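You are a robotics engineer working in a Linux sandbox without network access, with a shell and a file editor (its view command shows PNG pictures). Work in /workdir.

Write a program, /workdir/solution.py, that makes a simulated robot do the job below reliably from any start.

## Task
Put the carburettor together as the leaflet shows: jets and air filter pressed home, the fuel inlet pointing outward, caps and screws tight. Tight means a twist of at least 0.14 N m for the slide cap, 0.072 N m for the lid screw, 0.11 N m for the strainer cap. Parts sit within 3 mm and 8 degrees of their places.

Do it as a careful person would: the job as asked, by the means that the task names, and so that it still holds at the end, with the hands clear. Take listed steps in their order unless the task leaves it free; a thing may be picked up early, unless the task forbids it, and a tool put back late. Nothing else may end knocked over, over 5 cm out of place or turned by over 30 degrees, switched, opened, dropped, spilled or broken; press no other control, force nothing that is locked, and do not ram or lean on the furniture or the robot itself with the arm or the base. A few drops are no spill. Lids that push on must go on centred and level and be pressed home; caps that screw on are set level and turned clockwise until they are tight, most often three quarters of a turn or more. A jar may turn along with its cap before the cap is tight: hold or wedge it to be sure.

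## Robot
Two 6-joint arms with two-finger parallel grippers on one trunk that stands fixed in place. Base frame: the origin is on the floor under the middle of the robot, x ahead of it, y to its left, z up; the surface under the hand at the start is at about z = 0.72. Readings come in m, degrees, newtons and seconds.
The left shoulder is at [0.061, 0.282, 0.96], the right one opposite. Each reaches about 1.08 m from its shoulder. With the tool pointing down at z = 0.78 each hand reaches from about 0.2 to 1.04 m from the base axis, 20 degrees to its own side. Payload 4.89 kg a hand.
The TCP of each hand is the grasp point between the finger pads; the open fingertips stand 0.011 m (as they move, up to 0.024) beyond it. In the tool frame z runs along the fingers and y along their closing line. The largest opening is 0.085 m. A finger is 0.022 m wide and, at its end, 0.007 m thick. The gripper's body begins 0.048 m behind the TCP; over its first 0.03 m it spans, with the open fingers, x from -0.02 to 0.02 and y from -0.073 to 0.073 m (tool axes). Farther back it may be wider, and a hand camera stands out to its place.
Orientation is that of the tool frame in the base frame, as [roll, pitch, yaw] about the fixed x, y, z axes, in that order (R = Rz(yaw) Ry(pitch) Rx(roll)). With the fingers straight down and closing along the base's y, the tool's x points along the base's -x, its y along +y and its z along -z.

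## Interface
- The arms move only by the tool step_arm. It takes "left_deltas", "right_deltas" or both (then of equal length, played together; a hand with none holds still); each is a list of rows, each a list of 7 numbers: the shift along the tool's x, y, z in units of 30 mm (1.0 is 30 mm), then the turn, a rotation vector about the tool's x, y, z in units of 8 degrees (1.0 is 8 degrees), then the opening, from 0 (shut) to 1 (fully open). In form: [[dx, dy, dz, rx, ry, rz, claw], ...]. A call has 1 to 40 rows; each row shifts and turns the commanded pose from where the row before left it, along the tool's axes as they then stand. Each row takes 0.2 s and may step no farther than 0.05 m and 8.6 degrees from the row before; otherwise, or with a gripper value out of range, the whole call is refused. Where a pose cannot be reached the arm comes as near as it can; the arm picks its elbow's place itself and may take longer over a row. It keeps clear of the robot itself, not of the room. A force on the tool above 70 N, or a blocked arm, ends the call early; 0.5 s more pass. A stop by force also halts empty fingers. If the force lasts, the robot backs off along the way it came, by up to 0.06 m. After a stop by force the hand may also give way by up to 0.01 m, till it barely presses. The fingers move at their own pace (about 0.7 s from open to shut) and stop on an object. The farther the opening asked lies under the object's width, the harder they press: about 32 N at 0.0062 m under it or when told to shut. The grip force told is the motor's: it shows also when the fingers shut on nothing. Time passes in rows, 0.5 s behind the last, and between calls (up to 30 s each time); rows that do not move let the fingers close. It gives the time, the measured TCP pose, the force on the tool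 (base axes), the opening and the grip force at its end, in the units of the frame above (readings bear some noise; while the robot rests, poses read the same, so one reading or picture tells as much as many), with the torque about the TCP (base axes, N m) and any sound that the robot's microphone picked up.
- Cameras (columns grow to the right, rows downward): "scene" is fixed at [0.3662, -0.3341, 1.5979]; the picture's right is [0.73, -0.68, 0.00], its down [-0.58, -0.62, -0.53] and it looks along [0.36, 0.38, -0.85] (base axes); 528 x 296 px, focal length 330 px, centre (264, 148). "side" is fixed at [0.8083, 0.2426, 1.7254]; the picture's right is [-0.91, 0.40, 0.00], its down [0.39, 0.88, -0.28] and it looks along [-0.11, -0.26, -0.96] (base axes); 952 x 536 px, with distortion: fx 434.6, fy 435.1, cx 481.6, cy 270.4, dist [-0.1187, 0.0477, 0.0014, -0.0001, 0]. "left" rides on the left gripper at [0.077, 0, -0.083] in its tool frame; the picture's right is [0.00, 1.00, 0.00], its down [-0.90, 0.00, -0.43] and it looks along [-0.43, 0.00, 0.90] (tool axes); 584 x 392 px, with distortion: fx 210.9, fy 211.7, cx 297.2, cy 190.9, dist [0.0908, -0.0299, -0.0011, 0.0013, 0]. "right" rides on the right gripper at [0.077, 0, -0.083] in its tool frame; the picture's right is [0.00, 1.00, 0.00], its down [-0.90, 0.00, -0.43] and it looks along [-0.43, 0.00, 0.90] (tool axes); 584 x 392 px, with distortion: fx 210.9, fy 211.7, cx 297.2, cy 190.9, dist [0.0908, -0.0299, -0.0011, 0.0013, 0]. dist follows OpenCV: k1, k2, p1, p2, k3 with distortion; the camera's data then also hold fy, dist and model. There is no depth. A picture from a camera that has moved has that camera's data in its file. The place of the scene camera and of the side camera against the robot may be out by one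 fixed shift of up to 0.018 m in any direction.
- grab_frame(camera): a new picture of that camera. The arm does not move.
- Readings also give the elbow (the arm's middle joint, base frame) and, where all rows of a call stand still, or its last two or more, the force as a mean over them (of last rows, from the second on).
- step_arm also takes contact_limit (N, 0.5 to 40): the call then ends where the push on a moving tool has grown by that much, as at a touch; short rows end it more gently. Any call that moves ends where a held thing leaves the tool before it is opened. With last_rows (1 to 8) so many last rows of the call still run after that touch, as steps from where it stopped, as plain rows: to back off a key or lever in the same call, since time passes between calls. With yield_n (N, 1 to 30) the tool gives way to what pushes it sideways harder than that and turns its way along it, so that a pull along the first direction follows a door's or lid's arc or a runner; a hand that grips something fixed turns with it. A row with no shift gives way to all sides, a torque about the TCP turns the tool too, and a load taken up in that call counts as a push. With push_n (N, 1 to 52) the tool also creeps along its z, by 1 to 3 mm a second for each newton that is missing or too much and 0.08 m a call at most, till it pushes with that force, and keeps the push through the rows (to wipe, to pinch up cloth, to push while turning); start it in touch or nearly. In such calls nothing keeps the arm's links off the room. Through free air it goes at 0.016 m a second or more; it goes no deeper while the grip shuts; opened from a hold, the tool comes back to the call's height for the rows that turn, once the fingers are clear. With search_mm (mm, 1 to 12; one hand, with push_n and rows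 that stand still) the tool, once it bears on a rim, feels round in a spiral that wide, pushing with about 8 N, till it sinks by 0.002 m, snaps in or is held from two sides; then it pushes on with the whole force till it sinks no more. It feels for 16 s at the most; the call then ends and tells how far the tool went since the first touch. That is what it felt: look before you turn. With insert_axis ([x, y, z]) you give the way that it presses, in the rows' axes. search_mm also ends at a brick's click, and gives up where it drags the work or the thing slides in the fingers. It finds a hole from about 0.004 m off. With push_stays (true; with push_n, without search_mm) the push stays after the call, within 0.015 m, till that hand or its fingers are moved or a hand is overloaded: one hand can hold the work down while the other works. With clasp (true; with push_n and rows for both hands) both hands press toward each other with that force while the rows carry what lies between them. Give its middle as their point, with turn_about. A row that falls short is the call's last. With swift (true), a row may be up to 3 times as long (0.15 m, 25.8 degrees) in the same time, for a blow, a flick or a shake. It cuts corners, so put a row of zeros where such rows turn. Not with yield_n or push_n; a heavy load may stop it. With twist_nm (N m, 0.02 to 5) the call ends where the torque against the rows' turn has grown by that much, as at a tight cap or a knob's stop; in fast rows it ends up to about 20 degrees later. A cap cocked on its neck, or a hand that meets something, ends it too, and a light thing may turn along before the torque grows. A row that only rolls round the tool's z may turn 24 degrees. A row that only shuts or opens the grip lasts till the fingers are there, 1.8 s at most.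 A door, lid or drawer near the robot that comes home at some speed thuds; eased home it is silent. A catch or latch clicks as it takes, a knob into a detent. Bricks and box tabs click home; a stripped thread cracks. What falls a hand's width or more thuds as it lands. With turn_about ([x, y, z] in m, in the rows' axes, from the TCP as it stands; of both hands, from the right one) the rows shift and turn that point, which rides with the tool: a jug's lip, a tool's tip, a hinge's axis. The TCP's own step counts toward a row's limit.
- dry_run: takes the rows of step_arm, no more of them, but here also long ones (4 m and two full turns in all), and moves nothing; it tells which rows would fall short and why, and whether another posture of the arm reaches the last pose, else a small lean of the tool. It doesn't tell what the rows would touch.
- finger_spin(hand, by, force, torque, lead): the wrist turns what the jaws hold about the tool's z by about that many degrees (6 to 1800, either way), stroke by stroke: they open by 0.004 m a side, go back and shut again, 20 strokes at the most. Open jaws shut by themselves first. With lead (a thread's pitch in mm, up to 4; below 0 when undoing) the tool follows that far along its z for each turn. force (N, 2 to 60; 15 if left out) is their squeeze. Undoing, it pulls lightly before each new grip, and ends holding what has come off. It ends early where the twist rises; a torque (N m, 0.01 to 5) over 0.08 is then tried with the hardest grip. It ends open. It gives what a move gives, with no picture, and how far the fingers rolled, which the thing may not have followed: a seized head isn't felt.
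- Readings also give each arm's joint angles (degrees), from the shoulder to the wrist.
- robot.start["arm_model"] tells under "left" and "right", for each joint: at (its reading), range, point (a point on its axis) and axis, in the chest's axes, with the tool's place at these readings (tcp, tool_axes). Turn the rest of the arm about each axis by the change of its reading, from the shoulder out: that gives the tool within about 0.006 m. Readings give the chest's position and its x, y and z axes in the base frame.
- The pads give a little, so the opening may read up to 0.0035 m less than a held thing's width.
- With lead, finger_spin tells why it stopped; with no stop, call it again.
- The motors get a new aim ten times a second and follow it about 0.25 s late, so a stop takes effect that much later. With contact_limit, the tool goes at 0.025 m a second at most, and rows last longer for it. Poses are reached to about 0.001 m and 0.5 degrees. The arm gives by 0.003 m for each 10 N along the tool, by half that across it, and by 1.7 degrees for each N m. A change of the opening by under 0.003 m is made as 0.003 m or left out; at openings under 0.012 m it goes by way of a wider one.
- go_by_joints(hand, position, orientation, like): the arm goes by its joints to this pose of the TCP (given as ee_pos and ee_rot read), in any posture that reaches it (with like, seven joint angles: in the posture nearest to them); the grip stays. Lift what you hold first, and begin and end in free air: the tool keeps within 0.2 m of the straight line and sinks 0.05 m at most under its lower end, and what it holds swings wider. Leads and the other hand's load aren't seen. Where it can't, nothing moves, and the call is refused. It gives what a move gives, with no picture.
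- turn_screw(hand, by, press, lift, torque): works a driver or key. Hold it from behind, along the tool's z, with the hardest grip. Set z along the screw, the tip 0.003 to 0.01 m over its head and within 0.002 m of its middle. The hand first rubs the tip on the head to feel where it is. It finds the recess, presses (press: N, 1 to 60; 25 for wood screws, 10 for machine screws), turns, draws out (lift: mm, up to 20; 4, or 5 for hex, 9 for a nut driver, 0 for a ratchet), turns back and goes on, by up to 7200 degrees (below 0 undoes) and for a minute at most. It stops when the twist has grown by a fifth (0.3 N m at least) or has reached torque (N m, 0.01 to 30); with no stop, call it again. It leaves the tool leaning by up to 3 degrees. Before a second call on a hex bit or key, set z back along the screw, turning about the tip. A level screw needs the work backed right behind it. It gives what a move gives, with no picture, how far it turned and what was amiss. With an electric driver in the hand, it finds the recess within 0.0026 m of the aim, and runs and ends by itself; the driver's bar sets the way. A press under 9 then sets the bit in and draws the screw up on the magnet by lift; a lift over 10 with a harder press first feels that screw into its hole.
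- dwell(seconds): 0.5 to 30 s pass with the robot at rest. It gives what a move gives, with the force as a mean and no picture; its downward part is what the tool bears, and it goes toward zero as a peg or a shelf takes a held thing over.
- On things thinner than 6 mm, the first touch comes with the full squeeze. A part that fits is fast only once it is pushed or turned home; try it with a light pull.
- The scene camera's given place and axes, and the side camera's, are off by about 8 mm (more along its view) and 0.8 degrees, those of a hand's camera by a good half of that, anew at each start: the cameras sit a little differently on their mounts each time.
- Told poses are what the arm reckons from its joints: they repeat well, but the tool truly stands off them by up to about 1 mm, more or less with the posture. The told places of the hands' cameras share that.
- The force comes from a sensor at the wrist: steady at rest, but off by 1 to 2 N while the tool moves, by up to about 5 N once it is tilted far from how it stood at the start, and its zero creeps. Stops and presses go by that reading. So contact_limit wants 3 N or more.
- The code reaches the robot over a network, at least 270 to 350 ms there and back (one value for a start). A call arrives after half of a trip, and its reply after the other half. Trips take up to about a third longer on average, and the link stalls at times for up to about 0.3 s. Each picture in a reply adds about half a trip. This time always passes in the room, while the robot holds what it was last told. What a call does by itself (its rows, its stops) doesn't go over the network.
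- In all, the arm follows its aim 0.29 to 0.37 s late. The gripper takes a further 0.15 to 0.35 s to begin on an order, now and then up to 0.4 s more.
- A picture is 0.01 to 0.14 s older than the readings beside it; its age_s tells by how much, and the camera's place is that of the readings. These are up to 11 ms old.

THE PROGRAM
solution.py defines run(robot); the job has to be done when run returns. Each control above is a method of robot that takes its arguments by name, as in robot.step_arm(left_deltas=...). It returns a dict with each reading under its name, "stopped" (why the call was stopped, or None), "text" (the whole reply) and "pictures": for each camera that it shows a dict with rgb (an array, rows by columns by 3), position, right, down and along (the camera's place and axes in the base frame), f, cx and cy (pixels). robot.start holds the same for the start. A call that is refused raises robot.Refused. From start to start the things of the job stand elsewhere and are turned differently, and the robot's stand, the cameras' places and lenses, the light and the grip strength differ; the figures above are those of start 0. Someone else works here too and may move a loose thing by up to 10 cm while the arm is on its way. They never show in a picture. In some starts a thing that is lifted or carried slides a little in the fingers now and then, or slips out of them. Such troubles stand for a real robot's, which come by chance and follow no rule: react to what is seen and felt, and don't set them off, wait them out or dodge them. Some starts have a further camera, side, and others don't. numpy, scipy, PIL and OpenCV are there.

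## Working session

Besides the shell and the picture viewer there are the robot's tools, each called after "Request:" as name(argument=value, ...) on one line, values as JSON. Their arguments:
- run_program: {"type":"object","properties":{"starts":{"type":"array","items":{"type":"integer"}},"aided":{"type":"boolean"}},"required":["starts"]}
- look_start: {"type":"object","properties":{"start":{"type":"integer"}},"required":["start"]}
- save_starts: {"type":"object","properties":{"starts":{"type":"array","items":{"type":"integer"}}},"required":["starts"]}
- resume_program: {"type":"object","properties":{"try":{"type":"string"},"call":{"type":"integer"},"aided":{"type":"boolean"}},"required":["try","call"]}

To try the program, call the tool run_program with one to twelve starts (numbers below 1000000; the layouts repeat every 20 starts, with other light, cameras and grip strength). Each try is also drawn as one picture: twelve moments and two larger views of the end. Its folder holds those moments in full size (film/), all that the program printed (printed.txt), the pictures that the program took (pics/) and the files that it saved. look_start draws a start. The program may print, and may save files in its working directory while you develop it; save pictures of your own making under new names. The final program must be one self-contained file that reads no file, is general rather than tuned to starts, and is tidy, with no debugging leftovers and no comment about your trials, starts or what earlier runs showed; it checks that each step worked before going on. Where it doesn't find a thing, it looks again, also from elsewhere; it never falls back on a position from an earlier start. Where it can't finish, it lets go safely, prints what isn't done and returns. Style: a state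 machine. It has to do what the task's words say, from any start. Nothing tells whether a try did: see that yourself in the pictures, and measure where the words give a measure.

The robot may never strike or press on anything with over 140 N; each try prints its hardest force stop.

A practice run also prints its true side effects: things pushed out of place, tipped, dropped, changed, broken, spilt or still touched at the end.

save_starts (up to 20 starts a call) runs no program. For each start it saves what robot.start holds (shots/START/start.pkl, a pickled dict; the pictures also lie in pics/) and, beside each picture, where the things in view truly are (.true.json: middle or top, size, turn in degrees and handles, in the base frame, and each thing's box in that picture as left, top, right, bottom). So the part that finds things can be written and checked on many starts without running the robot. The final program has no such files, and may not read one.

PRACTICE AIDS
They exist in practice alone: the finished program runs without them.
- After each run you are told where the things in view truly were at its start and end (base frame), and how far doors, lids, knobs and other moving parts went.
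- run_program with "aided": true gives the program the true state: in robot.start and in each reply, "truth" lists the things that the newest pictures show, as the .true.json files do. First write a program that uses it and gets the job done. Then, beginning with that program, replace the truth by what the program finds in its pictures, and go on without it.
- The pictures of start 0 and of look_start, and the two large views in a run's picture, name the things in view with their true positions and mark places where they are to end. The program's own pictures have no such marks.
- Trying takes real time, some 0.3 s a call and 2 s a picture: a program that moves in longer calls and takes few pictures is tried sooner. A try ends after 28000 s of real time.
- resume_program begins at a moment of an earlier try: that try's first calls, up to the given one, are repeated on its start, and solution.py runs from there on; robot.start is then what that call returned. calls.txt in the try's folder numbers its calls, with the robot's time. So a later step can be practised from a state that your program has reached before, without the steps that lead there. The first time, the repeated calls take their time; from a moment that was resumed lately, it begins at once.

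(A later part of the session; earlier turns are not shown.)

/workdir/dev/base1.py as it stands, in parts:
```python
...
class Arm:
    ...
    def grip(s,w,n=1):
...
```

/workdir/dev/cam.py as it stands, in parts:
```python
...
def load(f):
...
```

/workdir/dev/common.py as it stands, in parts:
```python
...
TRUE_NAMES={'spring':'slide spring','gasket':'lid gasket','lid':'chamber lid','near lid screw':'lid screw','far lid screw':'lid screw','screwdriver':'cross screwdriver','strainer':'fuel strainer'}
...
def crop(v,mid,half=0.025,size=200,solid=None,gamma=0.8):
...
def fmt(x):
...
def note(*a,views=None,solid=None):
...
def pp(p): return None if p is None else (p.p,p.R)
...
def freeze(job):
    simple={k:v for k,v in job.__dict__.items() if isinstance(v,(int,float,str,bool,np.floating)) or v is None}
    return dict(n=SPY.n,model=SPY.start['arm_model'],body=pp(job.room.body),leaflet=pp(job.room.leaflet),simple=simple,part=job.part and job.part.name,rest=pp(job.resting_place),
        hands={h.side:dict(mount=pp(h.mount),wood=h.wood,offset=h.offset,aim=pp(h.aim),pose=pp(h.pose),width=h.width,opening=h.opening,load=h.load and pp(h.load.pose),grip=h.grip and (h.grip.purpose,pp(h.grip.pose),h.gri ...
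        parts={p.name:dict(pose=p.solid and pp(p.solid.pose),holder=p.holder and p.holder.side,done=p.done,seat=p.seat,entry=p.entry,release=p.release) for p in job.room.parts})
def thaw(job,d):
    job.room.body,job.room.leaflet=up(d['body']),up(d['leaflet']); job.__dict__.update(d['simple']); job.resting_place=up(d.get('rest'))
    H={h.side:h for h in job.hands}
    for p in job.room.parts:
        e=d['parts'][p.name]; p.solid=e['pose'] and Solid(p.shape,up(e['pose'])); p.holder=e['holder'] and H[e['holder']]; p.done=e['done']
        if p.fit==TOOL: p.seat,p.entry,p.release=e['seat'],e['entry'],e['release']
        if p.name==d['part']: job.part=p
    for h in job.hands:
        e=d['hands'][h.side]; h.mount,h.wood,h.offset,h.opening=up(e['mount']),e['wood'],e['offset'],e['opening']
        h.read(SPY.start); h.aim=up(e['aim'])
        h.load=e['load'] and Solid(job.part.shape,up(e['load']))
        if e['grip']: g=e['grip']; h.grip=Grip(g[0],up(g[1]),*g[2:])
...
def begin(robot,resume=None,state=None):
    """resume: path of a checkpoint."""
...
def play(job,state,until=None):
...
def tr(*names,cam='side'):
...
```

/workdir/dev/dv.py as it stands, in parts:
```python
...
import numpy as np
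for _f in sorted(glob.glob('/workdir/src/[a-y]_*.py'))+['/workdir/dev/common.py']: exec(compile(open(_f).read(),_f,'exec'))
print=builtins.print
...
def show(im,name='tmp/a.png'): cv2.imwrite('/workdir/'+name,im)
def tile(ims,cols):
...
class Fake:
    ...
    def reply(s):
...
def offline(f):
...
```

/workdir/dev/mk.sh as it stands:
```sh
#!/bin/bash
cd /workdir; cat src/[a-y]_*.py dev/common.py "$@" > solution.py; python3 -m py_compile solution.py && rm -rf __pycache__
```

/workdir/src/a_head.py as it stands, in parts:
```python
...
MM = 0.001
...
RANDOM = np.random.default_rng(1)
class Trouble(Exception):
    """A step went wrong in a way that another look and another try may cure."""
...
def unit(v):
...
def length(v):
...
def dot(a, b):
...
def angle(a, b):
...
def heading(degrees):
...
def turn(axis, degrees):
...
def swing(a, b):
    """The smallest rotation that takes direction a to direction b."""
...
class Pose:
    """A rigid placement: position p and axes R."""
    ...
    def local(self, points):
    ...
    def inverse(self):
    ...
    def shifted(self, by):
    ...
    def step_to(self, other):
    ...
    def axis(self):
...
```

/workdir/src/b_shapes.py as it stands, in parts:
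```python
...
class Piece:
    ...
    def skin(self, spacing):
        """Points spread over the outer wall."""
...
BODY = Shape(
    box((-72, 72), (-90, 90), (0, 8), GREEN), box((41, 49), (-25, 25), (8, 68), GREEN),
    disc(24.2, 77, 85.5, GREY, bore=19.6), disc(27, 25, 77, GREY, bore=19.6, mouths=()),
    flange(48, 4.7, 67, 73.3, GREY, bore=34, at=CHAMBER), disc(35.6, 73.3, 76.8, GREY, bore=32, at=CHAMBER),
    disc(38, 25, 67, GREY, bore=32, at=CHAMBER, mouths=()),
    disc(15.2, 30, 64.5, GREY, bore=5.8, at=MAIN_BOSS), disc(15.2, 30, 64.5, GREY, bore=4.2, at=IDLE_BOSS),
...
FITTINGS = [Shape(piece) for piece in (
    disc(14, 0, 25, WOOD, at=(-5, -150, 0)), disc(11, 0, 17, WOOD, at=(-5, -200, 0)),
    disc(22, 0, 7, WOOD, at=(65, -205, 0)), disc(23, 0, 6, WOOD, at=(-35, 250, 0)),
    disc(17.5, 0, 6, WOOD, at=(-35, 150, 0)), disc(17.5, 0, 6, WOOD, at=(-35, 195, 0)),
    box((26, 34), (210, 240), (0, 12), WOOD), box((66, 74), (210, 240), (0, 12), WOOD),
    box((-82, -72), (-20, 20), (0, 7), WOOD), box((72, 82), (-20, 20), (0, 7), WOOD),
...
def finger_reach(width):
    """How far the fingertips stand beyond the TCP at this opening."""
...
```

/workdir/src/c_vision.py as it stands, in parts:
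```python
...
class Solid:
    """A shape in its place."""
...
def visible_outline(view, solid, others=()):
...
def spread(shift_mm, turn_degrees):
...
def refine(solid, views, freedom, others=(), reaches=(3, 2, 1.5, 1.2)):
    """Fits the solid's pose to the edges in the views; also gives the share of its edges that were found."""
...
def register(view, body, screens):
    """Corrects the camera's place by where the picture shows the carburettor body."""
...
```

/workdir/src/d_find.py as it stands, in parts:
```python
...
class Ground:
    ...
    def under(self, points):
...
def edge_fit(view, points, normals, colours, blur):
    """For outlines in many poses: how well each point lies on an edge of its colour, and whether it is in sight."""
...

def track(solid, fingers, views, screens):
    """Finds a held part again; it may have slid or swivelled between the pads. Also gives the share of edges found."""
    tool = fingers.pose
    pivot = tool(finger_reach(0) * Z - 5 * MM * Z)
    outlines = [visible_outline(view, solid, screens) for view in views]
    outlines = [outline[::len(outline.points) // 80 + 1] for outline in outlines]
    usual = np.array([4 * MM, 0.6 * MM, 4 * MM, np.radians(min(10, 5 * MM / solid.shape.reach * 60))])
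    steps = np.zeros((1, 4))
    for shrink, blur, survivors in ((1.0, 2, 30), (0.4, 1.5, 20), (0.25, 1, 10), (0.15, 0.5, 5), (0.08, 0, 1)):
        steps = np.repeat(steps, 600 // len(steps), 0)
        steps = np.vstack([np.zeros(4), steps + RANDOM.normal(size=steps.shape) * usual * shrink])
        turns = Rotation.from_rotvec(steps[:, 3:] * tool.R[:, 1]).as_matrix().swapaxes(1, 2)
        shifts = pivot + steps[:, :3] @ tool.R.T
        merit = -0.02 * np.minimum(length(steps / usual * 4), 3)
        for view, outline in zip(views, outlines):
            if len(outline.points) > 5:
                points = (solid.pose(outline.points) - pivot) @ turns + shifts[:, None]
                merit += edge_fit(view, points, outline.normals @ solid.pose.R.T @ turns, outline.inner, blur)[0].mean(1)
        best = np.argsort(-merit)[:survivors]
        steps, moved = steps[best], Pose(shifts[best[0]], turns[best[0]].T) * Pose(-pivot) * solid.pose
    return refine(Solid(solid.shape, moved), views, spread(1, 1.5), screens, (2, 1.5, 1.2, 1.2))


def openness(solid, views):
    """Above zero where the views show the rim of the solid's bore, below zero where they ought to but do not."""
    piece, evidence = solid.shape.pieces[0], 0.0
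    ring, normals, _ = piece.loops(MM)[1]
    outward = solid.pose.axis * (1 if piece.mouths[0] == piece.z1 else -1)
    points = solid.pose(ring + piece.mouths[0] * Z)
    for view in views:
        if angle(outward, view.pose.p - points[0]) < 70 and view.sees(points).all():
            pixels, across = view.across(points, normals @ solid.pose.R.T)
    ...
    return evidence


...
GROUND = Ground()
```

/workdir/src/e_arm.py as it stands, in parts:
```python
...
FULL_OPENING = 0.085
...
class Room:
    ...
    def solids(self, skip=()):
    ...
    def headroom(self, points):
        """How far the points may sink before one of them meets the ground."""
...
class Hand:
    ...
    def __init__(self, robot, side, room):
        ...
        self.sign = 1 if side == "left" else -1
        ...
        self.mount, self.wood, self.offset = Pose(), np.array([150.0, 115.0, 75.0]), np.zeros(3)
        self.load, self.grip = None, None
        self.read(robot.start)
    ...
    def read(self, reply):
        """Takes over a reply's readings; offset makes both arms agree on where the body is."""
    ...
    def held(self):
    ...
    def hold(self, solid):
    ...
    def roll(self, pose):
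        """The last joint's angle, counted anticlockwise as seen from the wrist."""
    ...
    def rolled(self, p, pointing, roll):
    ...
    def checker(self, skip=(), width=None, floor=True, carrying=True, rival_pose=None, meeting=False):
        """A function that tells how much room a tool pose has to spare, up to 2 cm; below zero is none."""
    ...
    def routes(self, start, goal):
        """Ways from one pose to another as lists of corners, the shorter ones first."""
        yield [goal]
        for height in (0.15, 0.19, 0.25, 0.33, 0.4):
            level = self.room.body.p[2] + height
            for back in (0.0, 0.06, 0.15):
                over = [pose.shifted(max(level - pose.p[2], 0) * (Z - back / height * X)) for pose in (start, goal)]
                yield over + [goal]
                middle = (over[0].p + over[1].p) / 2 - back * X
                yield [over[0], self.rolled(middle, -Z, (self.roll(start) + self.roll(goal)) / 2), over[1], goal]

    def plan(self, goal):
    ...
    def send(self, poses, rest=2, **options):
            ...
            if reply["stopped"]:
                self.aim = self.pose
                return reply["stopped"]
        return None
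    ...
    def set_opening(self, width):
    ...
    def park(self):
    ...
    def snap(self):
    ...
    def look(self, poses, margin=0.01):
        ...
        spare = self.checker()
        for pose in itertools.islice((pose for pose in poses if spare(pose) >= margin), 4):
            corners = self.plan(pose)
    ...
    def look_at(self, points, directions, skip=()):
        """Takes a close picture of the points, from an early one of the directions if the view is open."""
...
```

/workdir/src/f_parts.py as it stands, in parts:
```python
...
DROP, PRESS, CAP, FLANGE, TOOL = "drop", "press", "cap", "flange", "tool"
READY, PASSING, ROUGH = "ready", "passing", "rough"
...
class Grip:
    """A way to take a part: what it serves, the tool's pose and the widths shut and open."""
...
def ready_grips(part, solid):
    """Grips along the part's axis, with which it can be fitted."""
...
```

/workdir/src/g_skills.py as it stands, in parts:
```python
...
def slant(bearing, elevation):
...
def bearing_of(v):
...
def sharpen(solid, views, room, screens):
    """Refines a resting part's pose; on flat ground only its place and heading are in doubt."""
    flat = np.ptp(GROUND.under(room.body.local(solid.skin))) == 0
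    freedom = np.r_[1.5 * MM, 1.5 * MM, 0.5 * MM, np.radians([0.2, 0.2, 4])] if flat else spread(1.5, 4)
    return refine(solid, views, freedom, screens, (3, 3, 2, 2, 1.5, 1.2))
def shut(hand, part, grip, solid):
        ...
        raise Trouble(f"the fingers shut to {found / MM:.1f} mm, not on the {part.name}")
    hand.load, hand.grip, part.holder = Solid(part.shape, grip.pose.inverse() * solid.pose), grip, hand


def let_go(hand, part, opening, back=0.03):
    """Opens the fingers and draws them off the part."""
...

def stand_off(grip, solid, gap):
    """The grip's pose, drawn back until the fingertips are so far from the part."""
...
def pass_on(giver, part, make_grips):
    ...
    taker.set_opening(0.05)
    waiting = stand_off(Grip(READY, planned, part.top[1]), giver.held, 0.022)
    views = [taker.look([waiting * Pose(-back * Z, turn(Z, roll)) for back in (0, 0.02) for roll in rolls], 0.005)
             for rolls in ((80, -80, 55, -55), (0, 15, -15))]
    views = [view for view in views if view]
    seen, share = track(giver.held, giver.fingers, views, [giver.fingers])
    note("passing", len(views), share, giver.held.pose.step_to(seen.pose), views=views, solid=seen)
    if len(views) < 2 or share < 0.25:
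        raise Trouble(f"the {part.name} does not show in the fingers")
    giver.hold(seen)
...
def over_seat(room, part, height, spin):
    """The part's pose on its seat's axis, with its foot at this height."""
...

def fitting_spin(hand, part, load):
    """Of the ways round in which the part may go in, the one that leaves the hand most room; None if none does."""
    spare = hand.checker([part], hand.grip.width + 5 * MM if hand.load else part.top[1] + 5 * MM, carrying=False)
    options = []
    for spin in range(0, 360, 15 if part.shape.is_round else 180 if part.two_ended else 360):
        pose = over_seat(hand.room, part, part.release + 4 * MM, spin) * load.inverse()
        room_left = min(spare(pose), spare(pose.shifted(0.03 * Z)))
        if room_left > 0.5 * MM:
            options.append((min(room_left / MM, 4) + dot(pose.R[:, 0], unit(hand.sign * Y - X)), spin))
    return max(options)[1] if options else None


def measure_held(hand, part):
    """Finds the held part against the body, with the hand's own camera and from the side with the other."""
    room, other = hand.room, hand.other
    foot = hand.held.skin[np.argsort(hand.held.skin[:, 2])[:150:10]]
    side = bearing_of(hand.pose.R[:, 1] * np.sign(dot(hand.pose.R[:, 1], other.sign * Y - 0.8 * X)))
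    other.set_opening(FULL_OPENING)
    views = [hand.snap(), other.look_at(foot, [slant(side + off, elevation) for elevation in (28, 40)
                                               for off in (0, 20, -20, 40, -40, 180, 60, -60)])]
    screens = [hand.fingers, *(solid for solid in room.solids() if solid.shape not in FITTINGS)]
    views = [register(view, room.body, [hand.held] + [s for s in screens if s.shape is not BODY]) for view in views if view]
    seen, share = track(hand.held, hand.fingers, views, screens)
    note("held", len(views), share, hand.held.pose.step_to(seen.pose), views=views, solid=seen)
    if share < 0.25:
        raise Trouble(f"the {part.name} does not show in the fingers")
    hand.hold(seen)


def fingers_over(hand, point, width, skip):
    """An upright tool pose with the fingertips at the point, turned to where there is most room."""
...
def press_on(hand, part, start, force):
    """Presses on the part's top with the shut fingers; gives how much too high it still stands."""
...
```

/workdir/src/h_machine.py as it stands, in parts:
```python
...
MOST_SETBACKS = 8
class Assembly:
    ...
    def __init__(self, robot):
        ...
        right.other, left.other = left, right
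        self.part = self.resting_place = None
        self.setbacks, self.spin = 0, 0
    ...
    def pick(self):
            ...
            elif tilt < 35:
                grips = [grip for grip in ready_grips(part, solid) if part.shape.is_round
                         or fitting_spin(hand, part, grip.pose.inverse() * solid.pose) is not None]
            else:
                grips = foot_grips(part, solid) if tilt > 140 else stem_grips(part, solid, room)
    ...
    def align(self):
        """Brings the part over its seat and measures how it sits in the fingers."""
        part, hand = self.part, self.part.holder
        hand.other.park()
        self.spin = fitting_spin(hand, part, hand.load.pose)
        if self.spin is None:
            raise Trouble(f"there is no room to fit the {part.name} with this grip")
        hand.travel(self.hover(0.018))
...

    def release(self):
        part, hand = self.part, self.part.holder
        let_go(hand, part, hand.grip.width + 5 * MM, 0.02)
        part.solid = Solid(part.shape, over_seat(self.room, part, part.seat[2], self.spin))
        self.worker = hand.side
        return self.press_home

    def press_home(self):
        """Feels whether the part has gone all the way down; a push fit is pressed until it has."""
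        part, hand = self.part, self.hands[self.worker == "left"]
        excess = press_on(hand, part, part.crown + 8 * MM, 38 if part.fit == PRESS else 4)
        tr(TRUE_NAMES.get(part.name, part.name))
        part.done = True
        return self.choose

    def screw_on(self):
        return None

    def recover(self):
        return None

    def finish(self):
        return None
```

Request:
resume_program(try="022_start7", call=441, aided=true)

```text
start 7: the program ran to its end; ended at 1031 s after 26 calls; force stops 0; side effects: cb idle jet is still touched; picture: runs/023_start7/film.png
truly, at the start (base frame, m): throttle slide middle [0.751, -0.034, 0.75], turned 150.0 degrees; slide spring middle [0.739, 0.048, 0.748], turned -102.0 degrees; float middle [0.669, 0.238, 0.749], turned -136.0 degrees; lid gasket middle [0.69, 0.325, 0.745], turned -90.0 degrees; chamber lid middle [0.612, 0.466, 0.748], turned 121.0 degrees; fuel strainer middle [0.721, 0.405, 0.742], turned 147.0 degrees; slide cap middle [0.726, -0.185, 0.743], turned 61.0 degrees; main jet middle [0.619, -0.086, 0.737], turned -62.0 degrees; idle jet middle [0.752, -0.104, 0.736], turned 23.0 degrees; air filter middle [0.64, -0.213, 0.753], turned -15.0 degrees; lid screw middle [0.701, 0.451, 0.735], turned 104.0 degrees; lid screw middle [0.697, 0.473, 0.735], turned 51.0 degrees; strainer cap middle [0.56, 0.25, 0.741], turned -24.0 degrees; carburettor body middle [0.64, 0.1, 0.775], turned -90.0 degrees; carburettor board middle [0.625, 0.1, 0.739], turned -90.0 degrees; leaflet middle [0.881, 0.147, 0.853], turned -90.0 degrees
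truly, at the end (base frame, m): float middle [0.64, 0.154, 0.789], turned -47.0 degrees; lid gasket middle [0.641, 0.154, 0.807], turned -89.0 degrees; chamber lid middle [0.612, 0.466, 0.748], turned 121.0 degrees; fuel strainer middle [0.721, 0.405, 0.742], turned 147.0 degrees; slide cap middle [0.64, 0.1, 0.821], turned 64.0 degrees; main jet middle [0.654, 0.066, 0.793], turned -161.0 degrees; idle jet middle [0.752, -0.104, 0.776], turned 17.0 degrees; air filter middle [0.64, -0.213, 0.753], turned -15.0 degrees; lid screw middle [0.701, 0.451, 0.735], turned 104.0 degrees; lid screw middle [0.697, 0.473, 0.735], turned 51.0 degrees; strainer cap middle [0.56, 0.25, 0.741], turned -24.0 degrees; cross screwdriver middle [0.53, -0.135, 0.747], turned -90.0 degrees; carburettor body middle [0.64, 0.1, 0.775], turned -90.0 degrees; carburettor board middle [0.625, 0.1, 0.739], turned -90.0 degrees; leaflet middle [0.881, 0.147, 0.853], turned -90.0 degrees; mudguard middle [0.803, -0.548, 0.789], turned -90.0 degrees
```

```bash
cd /workdir && d=$(ls -d runs/* | tail -1); cat $d/log.txt | cut -c1-260; python3 dev/sheet.py tmp/a.png 5 2.5 245,180,345,290 $d/pics/*right.png
```

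```text
     tips [ 116.  -214.7   -0.2] roll 100 F [-0.2 -0.6  1. ] M [ 0.09 -0.02  0.05] w 0.0039 25.2
   TRUE idle jet [ 113.1 -204.4    4.4] 17.0 88 [-1. 10.]
None
     tips [ 116.  -214.7    5. ] roll 100 F [-0.7  0.2  0.1] M [-0.02 -0.08  0.04] w 0.0039 25.0
   TRUE idle jet [ 112.1 -204.4    9.4] 17.0 88 [ 4. 15.]
None
     tips [ 115.9 -214.6   10.2] roll 100 F [-0.3 -0.2 -0.3] M [ 0.02 -0.01  0.04] w 0.0039 25.9
   TRUE idle jet [ 112.1 -204.4   14.4] 17.0 88 [ 9. 20.]
None
     tips [ 115.8 -214.6   15.1] roll 100 F [-0.1 -0.9  0. ] M [ 0.12 -0.02  0.05] w 0.0039 25.2
   TRUE idle jet [ 112.1 -204.4   19.4] 17.0 88 [14. 25.]
None
     tips [ 115.8 -214.7   20.3] roll 100 F [ 0.2 -0.4 -0.3] M [0.05 0.02 0.04] w 0.0039 25.4
   TRUE idle jet [ 112.1 -204.4   25.4] 17.0 88 [19. 30.]
None
     tips [ 115.9 -214.8   25. ] roll 100 F [-0.6 -0.7  0. ] M [ 0.11 -0.07  0.05] w 0.0039 24.8
   TRUE idle jet [ 112.1 -204.4   29.4] 17.0 88 [24. 35.]
None
     tips [ 115.7 -214.8   30. ] roll 100 F [-0.2  0.  -0.4] M [ 0.01 -0.02  0.03] w 0.0039 25.1
   TRUE idle jet [ 112.1 -204.4   34.4] 17.0 88 [29. 40.]
None
     tips [ 115.7 -214.7   35.1] roll 100 F [-0.3 -0.6 -0.5] M [ 0.1  -0.02  0.03] w 0.0039 25.1
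   TRUE idle jet [ 112.1 -204.4   39.4] 17.0 88 [34. 45.]
None
     tips [ 115.9 -214.7   40.3] roll 100 F [-0.1 -0.3  0.4] M [ 0.04 -0.01  0.03] w 0.0039 24.9
   TRUE idle jet [ 112.1 -204.4   44.4] 17.0 88 [39. 50.]
```

View /workdir/tmp/a.png

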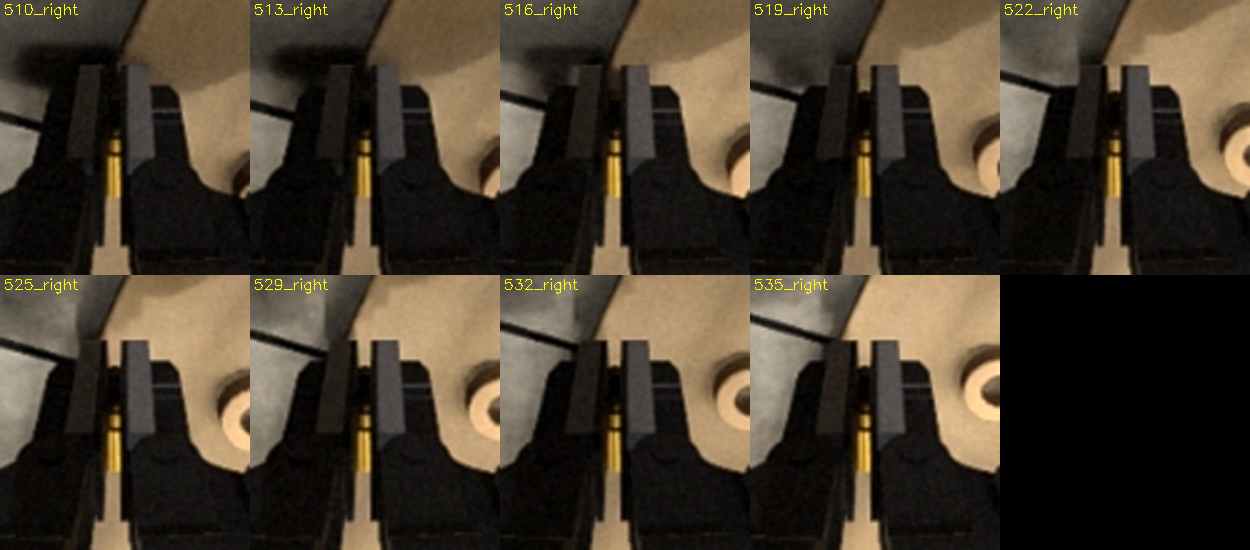

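```bash
cd /workdir && python3 - <<'EOF'
s=open('/workdir/src/h_machine.py').read()
i=s.index("    def release(self):")
s=s[:i]+'''    def release(self):
        part, hand = self.part, self.part.holder
        let_go(hand, part, hand.grip.width + 5 * MM, 0.02)
        part.solid = Solid(part.shape, over_seat(self.room, part, part.seat[2], self.spin))
        return self.press_home

    def press_home(self):
        """Feels whether the part has gone all the way down; a push fit is pressed until it has."""
        part, hand = self.part, self.hand
        excess = press_on(hand, part, part.crown + 8 * MM, 38 if part.fit == PRESS else 4)
        tr(TRUE_NAMES.get(part.name, part.name))
        part.done = True
        return self.choose

    def screw_on(self):
        return None

    def recover(self):
        """After a setback: finds out what the hands still hold, and goes on from there."""
        part = self.part
        for hand in self.hands:
            hand.read(self.robot.dwell(seconds=0.5))
            hand.aim = hand.pose
            if hand.load and (hand.lost or hand.width < hand.grip.width - 4 * MM):
                if part.holder is hand:
                    part.solid, part.holder = fallen(hand.held, self.room), None
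                hand.load = None
        if self.setbacks > MOST_SETBACKS:
            return self.finish
        return self.carry if part.holder else self.locate

    def finish(self):
        return None
'''
s=s.replace('''        part, hand = self.part, self.part.holder
        hand.other.park()
        self.spin = fitting''','''        part = self.part
        self.hand = hand = part.holder
        hand.other.park()
        self.spin = fitting''')
s=s.replace("self.part = self.resting_place = None","self.part = self.hand = self.resting_place = None")
open('/workdir/src/h_machine.py','w').write(s)
s=open('/workdir/src/e_arm.py').read()
s=s.replace('''                self.aim = self.pose
                return reply["stopped"]''','''                self.aim, self.lost = self.pose, self.lost or "left the tool" in reply["stopped"]
                return reply["stopped"]''')
s=s.replace("self.load, self.grip = None, None","self.load, self.grip, self.lost = None, None, False")
open('/workdir/src/e_arm.py','w').write(s)
s=open('/workdir/src/g_skills.py').read()
s=s.replace("    hand.load, hand.grip, part.holder = Solid(part.shape, grip.pose.inverse() * solid.pose), grip, hand\n","    hand.load, hand.grip, hand.lost = Solid(part.shape, grip.pose.inverse() * solid.pose), grip, False\n    part.holder = hand\n")
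s=s.replace('''def stand_off(''','''def fallen(solid, room):
    """The solid on the ground straight under where it is."""
    return Solid(solid.shape, solid.pose.shifted(-room.headroom(solid.skin) * Z))


def stand_off(''')
open('/workdir/src/g_skills.py','w').write(s)
s=open('/workdir/dev/common.py').read()
s=s.replace("rest=pp(job.resting_place),","rest=pp(job.resting_place),hand=job.hand and job.hand.side,")
s=s.replace("    H={h.side:h for h in job.hands}\n","    H={h.side:h for h in job.hands}; job.hand=H.get(d.get('hand'))\n")
open('/workdir/dev/common.py','w').write(s)
EOF
cat > dev/e10.py <<'EOF'
def run(robot): play(*begin(robot,'/workdir/runs/022_start7/c0431.pkl'),until=lambda j,s: j.part.name=='lid' and s=='insert')
EOF
dev/mk.sh dev/e10.py
```

```text
(no output)
```

Request:
resume_program(try="022_start7", call=431, aided=true)

```text
start 7: the program ran to its end; ended at 1171 s after 68 calls; force stops 0; side effects: cb lid is still touched; picture: runs/024_start7/film.png
truly, at the start (base frame, m): throttle slide middle [0.751, -0.034, 0.75], turned 150.0 degrees; slide spring middle [0.739, 0.048, 0.748], turned -102.0 degrees; float middle [0.669, 0.238, 0.749], turned -136.0 degrees; lid gasket middle [0.69, 0.325, 0.745], turned -90.0 degrees; chamber lid middle [0.612, 0.466, 0.748], turned 121.0 degrees; fuel strainer middle [0.721, 0.405, 0.742], turned 147.0 degrees; slide cap middle [0.726, -0.185, 0.743], turned 61.0 degrees; main jet middle [0.619, -0.086, 0.737], turned -62.0 degrees; idle jet middle [0.752, -0.104, 0.736], turned 23.0 degrees; air filter middle [0.64, -0.213, 0.753], turned -15.0 degrees; lid screw middle [0.701, 0.451, 0.735], turned 104.0 degrees; lid screw middle [0.697, 0.473, 0.735], turned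 51.0 degrees; strainer cap middle [0.56, 0.25, 0.741], turned -24.0 degrees; carburettor body middle [0.64, 0.1, 0.775], turned -90.0 degrees; carburettor board middle [0.625, 0.1, 0.739], turned -90.0 degrees; leaflet middle [0.881, 0.147, 0.853], turned -90.0 degrees
truly, at the end (base frame, m): lid gasket middle [0.641, 0.155, 0.807], turned -89.0 degrees; chamber lid middle [0.638, 0.159, 0.83], turned -89.0 degrees; fuel strainer middle [0.721, 0.405, 0.742], turned 147.0 degrees; slide cap middle [0.64, 0.1, 0.821], turned 64.0 degrees; main jet middle [0.654, 0.066, 0.793], turned -161.0 degrees; idle jet middle [0.626, 0.066, 0.797], turned -78.0 degrees; air filter middle [0.64, -0.213, 0.753], turned -15.0 degrees; lid screw middle [0.701, 0.452, 0.735], turned 104.0 degrees; lid screw middle [0.697, 0.473, 0.735], turned 51.0 degrees; strainer cap middle [0.56, 0.25, 0.741], turned -24.0 degrees; carburettor body middle [0.64, 0.1, 0.775], turned -90.0 degrees; carburettor board middle [0.625, 0.1, 0.739], turned -90.0 degrees; leaflet middle [0.881, 0.147, 0.853], turned -90.0 degrees; cross screwdriver middle [0.53, -0.135, 0.747], turned -90.0 degrees; old engine middle [0.636, -0.656, 0.852], turned -90.0 degrees
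```

```bash
cd /workdir && d=$(ls -d runs/* | tail -1); cat $d/log.txt | cut -c1-260; python3 dev/sheet.py tmp/a.png 2 1 - $d/n*.png
```

```text
431 pick idle jet  t=0 real=0
   431: grip right passing 16.00 0.03 0.00 True 
   437: pre-grasp 0.90 0.61 
   438: approach True -0.55 
442 carry idle jet  t=1012 real=11
442 hand_over idle jet  t=1012 real=11
   448: passing 2 0.40 [ 1.5  8.7 -1.5]mm [29.1 -0.1 -0.9]deg  | err [1.6 3.6 2.3] tilt 16/44
   454: taker False [ 0.34  0.05 -0.15] 
459 align idle jet  t=1057 real=30
   466: held 2 0.81 [-1.3 -8.1 -2.5]mm [-27.5  -0.1   0.1]deg  | err [-0.3  0.9 -1.4] tilt 27/27
467 insert idle jet  t=1083 real=43
   472: lowered True [-14.27 -33.83  64.03] [0.6 0.  0.2] 
      [473 step_arm] the left tool went since the first touch: [-0.0002, 0.0001, -0.0018] | stopped in row 6 (left hand): it sank and bears again, or is held from two sides; the commanded pose is now the measured one
   473: searched [-14.08 -31.04  54.53] [ 1.6 -2.   0.2] 
473 release idle jet  t=1101 real=55
475 press_home idle jet  t=1105 real=56
      [479 step_arm] heard: snap
   479: press 1.89 0.79 [-1.8  0.7  4. ] 0.0], [-0.0001, 0.0, 1.0]]
heard: snap
stopped in row 11 (left hand): the force on the tool changed by as much as was asked; the commanded pose now lies on the row's line, as far along as the tool got 
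   TRUE idle jet [-13.9 -34.4  65.4] -78.0 0 [50. 79.]
481 choose idle jet  t=1117 real=63
481 locate lid  t=1117 real=63
   488: locate 3 0.29 0.53 1.35  | err [-0.1 -0.4  1.1] tilt 2/0
488 pick lid  t=1136 real=73
   488: grip left ready 30.00 0.00 2.04 False 
   492: pre-grasp 0.59 0.30 
   493: approach False -0.14 
496 carry lid  t=1160 real=81
496 align lid  t=1160 real=81
   499: held 1 0.54 [-3.3  1.6 -4.3]mm [-0.9  4.   0.8]deg  | err [-1.   1.1 -3.6] tilt 4/2
END 499 insert real=90
```

View /workdir/tmp/a.png

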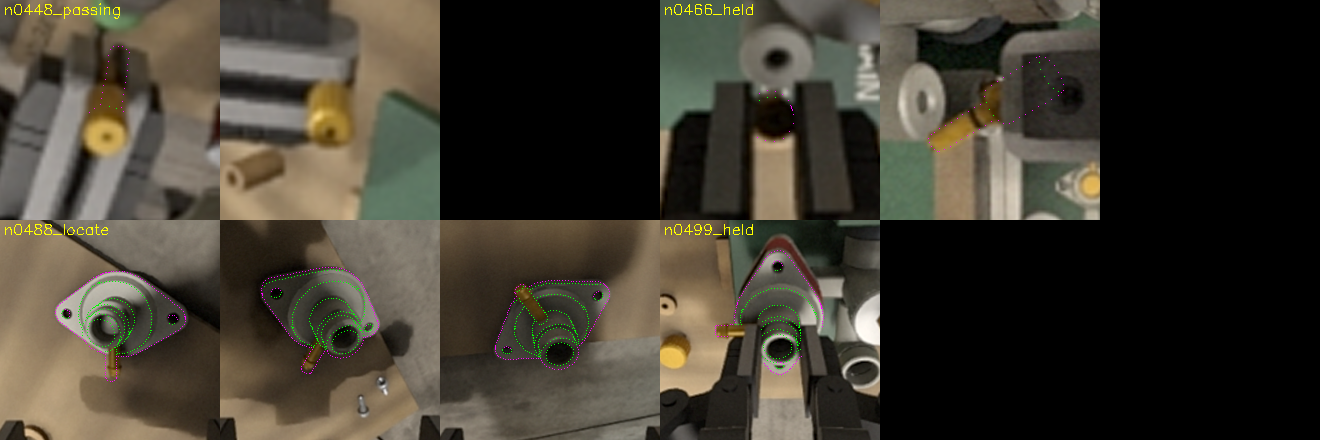

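```bash
cd /workdir && cat > tmp/t.py <<'EOF'
exec(open('/workdir/dev/dv.py').read())
job,views,seen=offline('024_start7/n0448_passing')
g=job.part.holder
s0=g.held
s1,sh=refine(s0,views,spread(1,1.5),[g.fingers],(2,1.5,1.2,1.2)); print(sh,fmt(s0.pose.step_to(s1.pose)))
show(tile([crop(v,s0.middle,0.02,300,s) for s in (s0,s1,seen) for v in views],6))
job,views,seen=offline('024_start7/n0499_held')
h=job.part.holder; o=h.other
print(job.room.body.local(h.pose.p), h.roll(h.pose), h.pose.R)
EOF
python3 tmp/t.py
```

```text
0.5666666666666667 [ 0.4  0.3 -0.5]mm [ 0.2  0.1 -0.1]deg
[-0.0005  0.054   0.1312] -167.52063199960386 [[ 1.      0.0017  0.    ]
 [ 0.0017 -1.     -0.0052]
 [ 0.      0.0052 -1.    ]]
```

View /workdir/tmp/a.png

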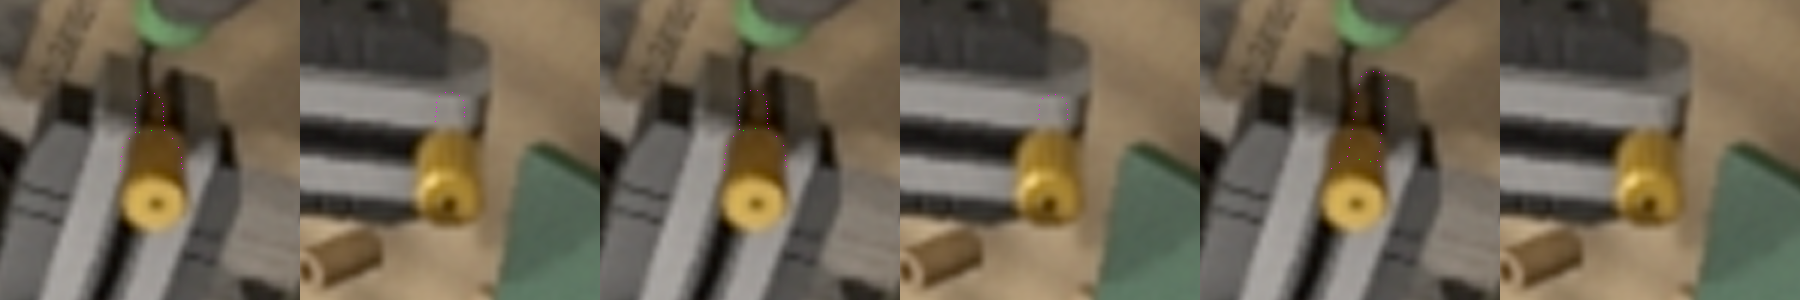

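```bash
cd /workdir && cat > tmp/t.py <<'EOF'
exec(open('/workdir/dev/dv.py').read())
job,views,seen=offline('024_start7/n0499_held')
h=job.part.holder; o=h.other; room=job.room
print(room.body.local(o.pose.p), o.roll(o.pose))
def look(poses,margin=0.01):
    spare=o.checker(); n=0
    for k,p in enumerate(poses):
        s=spare(p)
        if s>=margin:
            t=time.time(); c=o.plan(p); print(k,s,room.body.local(p.p).round(3),p.axis.round(2),o.roll(p),c and len(c),time.time()-t); n+=1
            if n>6: break
o.look=look
foot = h.held.skin[np.argsort(h.held.skin[:, 2])[:150:10]]
side = bearing_of(h.pose.R[:, 1] * np.sign(dot(h.pose.R[:, 1], o.sign * Y - 0.8 * X)))
print(side)
o.look_at(foot, [slant(side + off, elevation) for elevation in (28, 40) for off in (0, 20, -20, 40, -40, 180, 60, -60)])
EOF
python3 tmp/t.py; tail -5 runs/024_start7/calls.txt
```

```text
[-0.2619 -0.4184  0.3086] 6.002376311320865
-89.9
35 0.01893836783514943 [0.083 0.016 0.106] [-0.    0.88 -0.47] -29.900712035518247 None 0.5017538070678711
41 0.016268951607266657 [0.094 0.038 0.095] [-0.3   0.83 -0.47] -1.2078600816352154 None 0.4895954132080078
49 0.012125885775885093 [0.09  0.025 0.073] [-0.3   0.83 -0.47] -18.662102084934137 None 0.2825126647949219
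121 0.02 [ 0.083 -0.002  0.116] [-0.    0.88 -0.47] -27.545420772286118 None 0.5399141311645508
137 0.016210250417745074 [0.1   0.022 0.104] [-0.3   0.83 -0.47] 1.36904362219202 None 0.8721802234649658
153 0.018108940120909998 [0.096 0.008 0.083] [-0.3   0.83 -0.47] -16.081090126512656 None 0.9736900329589844
155 0.01377838993756354 [-0.079  0.047  0.111] [ 0.3   0.83 -0.47] 109.57917056411034 1 0.12201285362243652
495 1157.8 s step_arm
496 1159.9 s step_arm
497 1168.6 s step_arm
498 1170.8 s step_arm
499 1171.1 s grab_frame
```

```bash
cd /workdir && python3 - <<'EOF'
import re
s=open('/workdir/src/d_find.py').read()
i=s.index("def track("); j=s.index("def openness(")
s=s[:i]+'''def slipped(solid, tool, views, outlines, extent):
    """The best of many guesses at how a part has slid or swivelled between the pads."""
    pivot = tool((finger_reach(0) - 5 * MM) * Z)
    usual = np.array([4 * MM, 0.6 * MM, 4 * MM, min(0.17, 5 * MM / solid.shape.reach)])
    steps = np.zeros((1, 4))
    for shrink, blur, survivors in ((extent, 2, 30), (0.4, 1.5, 20), (0.25, 1, 10), (0.15, 0.5, 5), (0.08, 0, 1)):
        steps = np.repeat(steps, 600 // len(steps), 0)
        steps = np.vstack([np.zeros(4), steps + RANDOM.normal(size=steps.shape) * usual * shrink])
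        turns = Rotation.from_rotvec(steps[:, 3:] * tool.R[:, 1]).as_matrix().swapaxes(1, 2)
        shifts = pivot + steps[:, :3] @ tool.R.T
        merit = -0.02 * np.minimum(length(steps / usual * 4), 3)
        for view, outline in zip(views, outlines):
            if len(outline.points) > 5:
                points = (solid.pose(outline.points) - pivot) @ turns + shifts[:, None]
                merit += edge_fit(view, points, outline.normals @ solid.pose.R.T @ turns, outline.inner, blur)[0].mean(1)
        best = np.argsort(-merit)[:survivors]
        steps, moved = steps[best], Pose(shifts[best[0]], turns[best[0]].T) * Pose(-pivot) * solid.pose
    return Solid(solid.shape, moved)


def track(solid, tool, views, screens):
    """Finds a held part again, trusting that it sits as before unless the views say otherwise."""
    outlines = [visible_outline(view, solid, screens) for view in views]
    outlines = [outline[::len(outline.points) // 80 + 1] for outline in outlines]
    guesses = [solid] + [slipped(solid, tool, views, outlines, extent) for extent in (0.4, 1.0, 1.8)]
    fits = [refine(guess, views, spread(1, 1.5), screens, (2, 1.5, 1.2, 1.2)) for guess in guesses]
    return max(fits, key=lambda fit: fit[1] - min(0.1, 0.02 * length(fit[0].skin - solid.skin).max() / MM))


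'''+s[j:]
open('/workdir/src/d_find.py','w').write(s)

s=open('/workdir/src/g_skills.py').read()
s=s.replace('''    flat = np.ptp(GROUND.under(room.body.local(solid.skin))) == 0
''','''    levels = GROUND.under(room.body.local(solid.skin))
    borne = GROUND.under(room.body.local(solid.middle) + 3 * MM * heading(np.arange(0, 360, 90))).min() == levels.max()
    upright = Z * np.sign(solid.pose.axis[2])
    flat = np.ptp(levels) == 0
    if borne and angle(solid.pose.axis, upright) < 7:
        level = swing(solid.pose.axis, upright) @ solid.pose.R
        solid, flat = fallen(Solid(solid.shape, Pose(solid.middle - level @ solid.shape.middle, level)), room), True
''')
s=s.replace('''    waiting = stand_off(Grip(READY, planned, part.top[1]), giver.held, 0.022)
    views = [taker.look([waiting * Pose(-back * Z, turn(Z, roll)) for back in (0, 0.02) for roll in rolls], 0.005)
             for rolls in ((80, -80, 55, -55), (0, 15, -15))]
    views = [view for view in views if view]
    seen, share = track(giver.held, giver.fingers, views, [giver.fingers])
''','''    waiting = stand_off(Grip(READY, planned, part.top[1]), giver.held, 0.022)
    across = giver.pose.R[:, 1] * np.sign(dot(giver.pose.R[:, 1], Z - X))
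    views = [taker.look_at(planned(finger_reach(0) * Z)[None],
                           [unit(side * across - ahead * planned.axis) for side in (1, -1) for ahead in (0.6, 0.9, 1.3)]),
             taker.look([waiting * Pose(-back * Z, turn(Z, roll)) for back in (0, 0.02) for roll in (0, 15, -15)], 0.005)]
    views = [view for view in views if view]
    seen, share = track(giver.held, giver.pose, views, [giver.fingers])
''')
i=s.index("def fitting_spin("); j=s.index("def fingers_over(")
s=s[:i]+'''def fitting_spin(hand, part, load):
    """Of the ways round in which the part may go in, the one that suits the hand best, and what it costs."""
    spare = hand.checker([part], hand.grip.width + 5 * MM if hand.load else part.top[1] + 5 * MM, carrying=False)
    options = [(np.inf, 0)]
    for spin in range(0, 360, 15 if part.shape.is_round else 180 if part.two_ended else 360):
        pose = over_seat(hand.room, part, part.release + 4 * MM, spin) * load.inverse()
        room_left = min(spare(pose), spare(pose.shifted(0.03 * Z)))
        if room_left > 0.5 * MM:
            options.append((max(4 - room_left / MM, 0) + angle(pose.R[:, 0], hand.sign * Y - X) / 60, spin))
    return min(options)[::-1]


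def measure_held(hand, part):
    """Finds the held part against the body, with the hand's own camera and from the side with the other."""
    room, other = hand.room, hand.other
    foot = hand.held.skin[np.argsort(hand.held.skin[:, 2])[:150:10]]
    side = bearing_of(hand.pose.R[:, 1] * np.sign(dot(hand.pose.R[:, 1], other.sign * Y - 0.8 * X)))
    other.set_opening(FULL_OPENING)
    views = [hand.snap(), other.look_at(foot, [slant(side + off, elevation) for elevation in (28, 40)
                                               for off in (0, 20, -20, 40, -40, 180, 60, -60)])]
    screens = [hand.fingers, *(solid for solid in room.solids() if solid.shape not in FITTINGS)]
    views = [register(view, room.body, [hand.held] + [s for s in screens if s.shape is not BODY]) for view in views if view]
    seen, share = track(hand.held, hand.pose, views, screens)
    note("held", len(views), share, hand.held.pose.step_to(seen.pose), views=views, solid=seen)
    if share < 0.25:
        raise Trouble(f"the {part.name} does not show in the fingers")
    hand.hold(seen)


'''+s[j:]
open('/workdir/src/g_skills.py','w').write(s)

s=open('/workdir/src/h_machine.py').read()
s=s.replace('''                grips = [grip for grip in ready_grips(part, solid) if part.shape.is_round
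                         or fitting_spin(hand, part, grip.pose.inverse() * solid.pose) is not None]
''','''                grips = list(ready_grips(part, solid))
                for grip in grips if not part.shape.is_round else ():
                    grip.cost = fitting_spin(hand, part, grip.pose.inverse() * solid.pose)[1]
''')
s=s.replace('''        self.spin = fitting_spin(hand, part, hand.load.pose)
        if self.spin is None:
''','''        self.spin, cost = fitting_spin(hand, part, hand.load.pose)
        if cost == np.inf:
''')
open('/workdir/src/h_machine.py','w').write(s)

s=open('/workdir/src/e_arm.py').read()
s=s.replace('''        yield [goal]
        for height in (0.15, 0.19, 0.25, 0.33, 0.4):
            level = self.room.body.p[2] + height
            for back in (0.0, 0.06, 0.15):
                over = [pose.shifted(max(level - pose.p[2], 0) * (Z - back / height * X)) for pose in (start, goal)]
                yield over + [goal]
                middle = (over[0].p + over[1].p) / 2 - back * X
                yield [over[0], self.rolled(middle, -Z, (self.roll(start) + self.roll(goal)) / 2), over[1], goal]
''','''        yield [goal]
        for height, drawn, back in itertools.product((0.15, 0.19, 0.25, 0.33, 0.4), (0.0, 0.08), (0.0, 0.06, 0.15)):
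            ends = [pose.shifted(-drawn * pose.axis) for pose in (start, goal)]
            over = [pose.shifted(max(height - self.room.height(pose.p), 0) * (Z - back / height * X)) for pose in ends]
            middle = self.rolled((over[0].p + over[1].p) / 2 - back * X, -Z, (self.roll(start) + self.roll(goal)) / 2)
            for between in ([], [middle]):
                yield [ends[0], over[0], *between, over[1], ends[1], goal]
''')
s=s.replace("if spare(pose) >= margin), 4):","if spare(pose) >= margin), 12):")
open('/workdir/src/e_arm.py','w').write(s)
EOF
python3 tmp/t.py
cat > dev/e10.py <<'EOF'
def run(robot): play(*begin(robot,'/workdir/runs/024_start7/c0442.pkl'),until=lambda j,s: j.part.name=='lid' and s=='release')
EOF
dev/mk.sh dev/e10.py
```

```text
[-0.2619 -0.4184  0.3086] 6.002376311320865
-89.9
35 0.01893836783514943 [0.083 0.016 0.106] [-0.    0.88 -0.47] -29.900712035518247 5 0.3448319435119629
41 0.016268951607266657 [0.094 0.038 0.095] [-0.3   0.83 -0.47] -1.2078600816352154 5 0.3495316505432129
49 0.012125885775885093 [0.09  0.025 0.073] [-0.3   0.83 -0.47] -18.662102084934137 5 0.35856175422668457
121 0.02 [ 0.083 -0.002  0.116] [-0.    0.88 -0.47] -27.545420772286118 5 0.33084964752197266
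137 0.016210250417745074 [0.1   0.022 0.104] [-0.3   0.83 -0.47] 1.36904362219202 5 0.3397214412689209
153 0.018108940120909998 [0.096 0.008 0.083] [-0.3   0.83 -0.47] -16.081090126512656 5 0.35637974739074707
155 0.01377838993756354 [-0.079  0.047  0.111] [ 0.3   0.83 -0.47] 109.57917056411034 1 0.12874913215637207
```

Request:
resume_program(try="024_start7", call=442, aided=true)

```text
start 7: the program ran to its end; ended at 1584 s after 196 calls; force stops 0; side effects: cb lid is still touched; picture: runs/025_start7/film.png
truly, at the start (base frame, m): throttle slide middle [0.751, -0.034, 0.75], turned 150.0 degrees; slide spring middle [0.739, 0.048, 0.748], turned -102.0 degrees; float middle [0.669, 0.238, 0.749], turned -136.0 degrees; lid gasket middle [0.69, 0.325, 0.745], turned -90.0 degrees; chamber lid middle [0.612, 0.466, 0.748], turned 121.0 degrees; fuel strainer middle [0.721, 0.405, 0.742], turned 147.0 degrees; slide cap middle [0.726, -0.185, 0.743], turned 61.0 degrees; main jet middle [0.619, -0.086, 0.737], turned -62.0 degrees; idle jet middle [0.752, -0.104, 0.736], turned 23.0 degrees; air filter middle [0.64, -0.213, 0.753], turned -15.0 degrees; lid screw middle [0.701, 0.451, 0.735], turned 104.0 degrees; lid screw middle [0.697, 0.473, 0.735], turned 51.0 degrees; strainer cap middle [0.56, 0.25, 0.741], turned -24.0 degrees; carburettor body middle [0.64, 0.1, 0.775], turned -90.0 degrees; carburettor board middle [0.625, 0.1, 0.739], turned -90.0 degrees; leaflet middle [0.881, 0.147, 0.853], turned -90.0 degrees
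truly, at the end (base frame, m): lid gasket middle [0.64, 0.155, 0.827], turned -89.0 degrees; chamber lid middle [0.64, 0.158, 0.843], turned -89.0 degrees; fuel strainer middle [0.721, 0.405, 0.742], turned 147.0 degrees; slide cap middle [0.64, 0.101, 0.821], turned 64.0 degrees; main jet middle [0.654, 0.067, 0.793], turned -161.0 degrees; idle jet middle [0.626, 0.067, 0.797], turned -166.0 degrees; air filter middle [0.64, -0.213, 0.753], turned -15.0 degrees; lid screw middle [0.701, 0.452, 0.735], turned 104.0 degrees; lid screw middle [0.697, 0.473, 0.735], turned 51.0 degrees; strainer cap middle [0.56, 0.25, 0.741], turned -24.0 degrees; carburettor body middle [0.64, 0.101, 0.775], turned -90.0 degrees; carburettor board middle [0.625, 0.1, 0.739], turned -90.0 degrees; leaflet middle [0.881, 0.147, 0.853], turned -90.0 degrees; cross screwdriver middle [0.53, -0.135, 0.747], turned -90.0 degrees; old engine middle [0.636, -0.656, 0.852], turned -90.0 degrees
```

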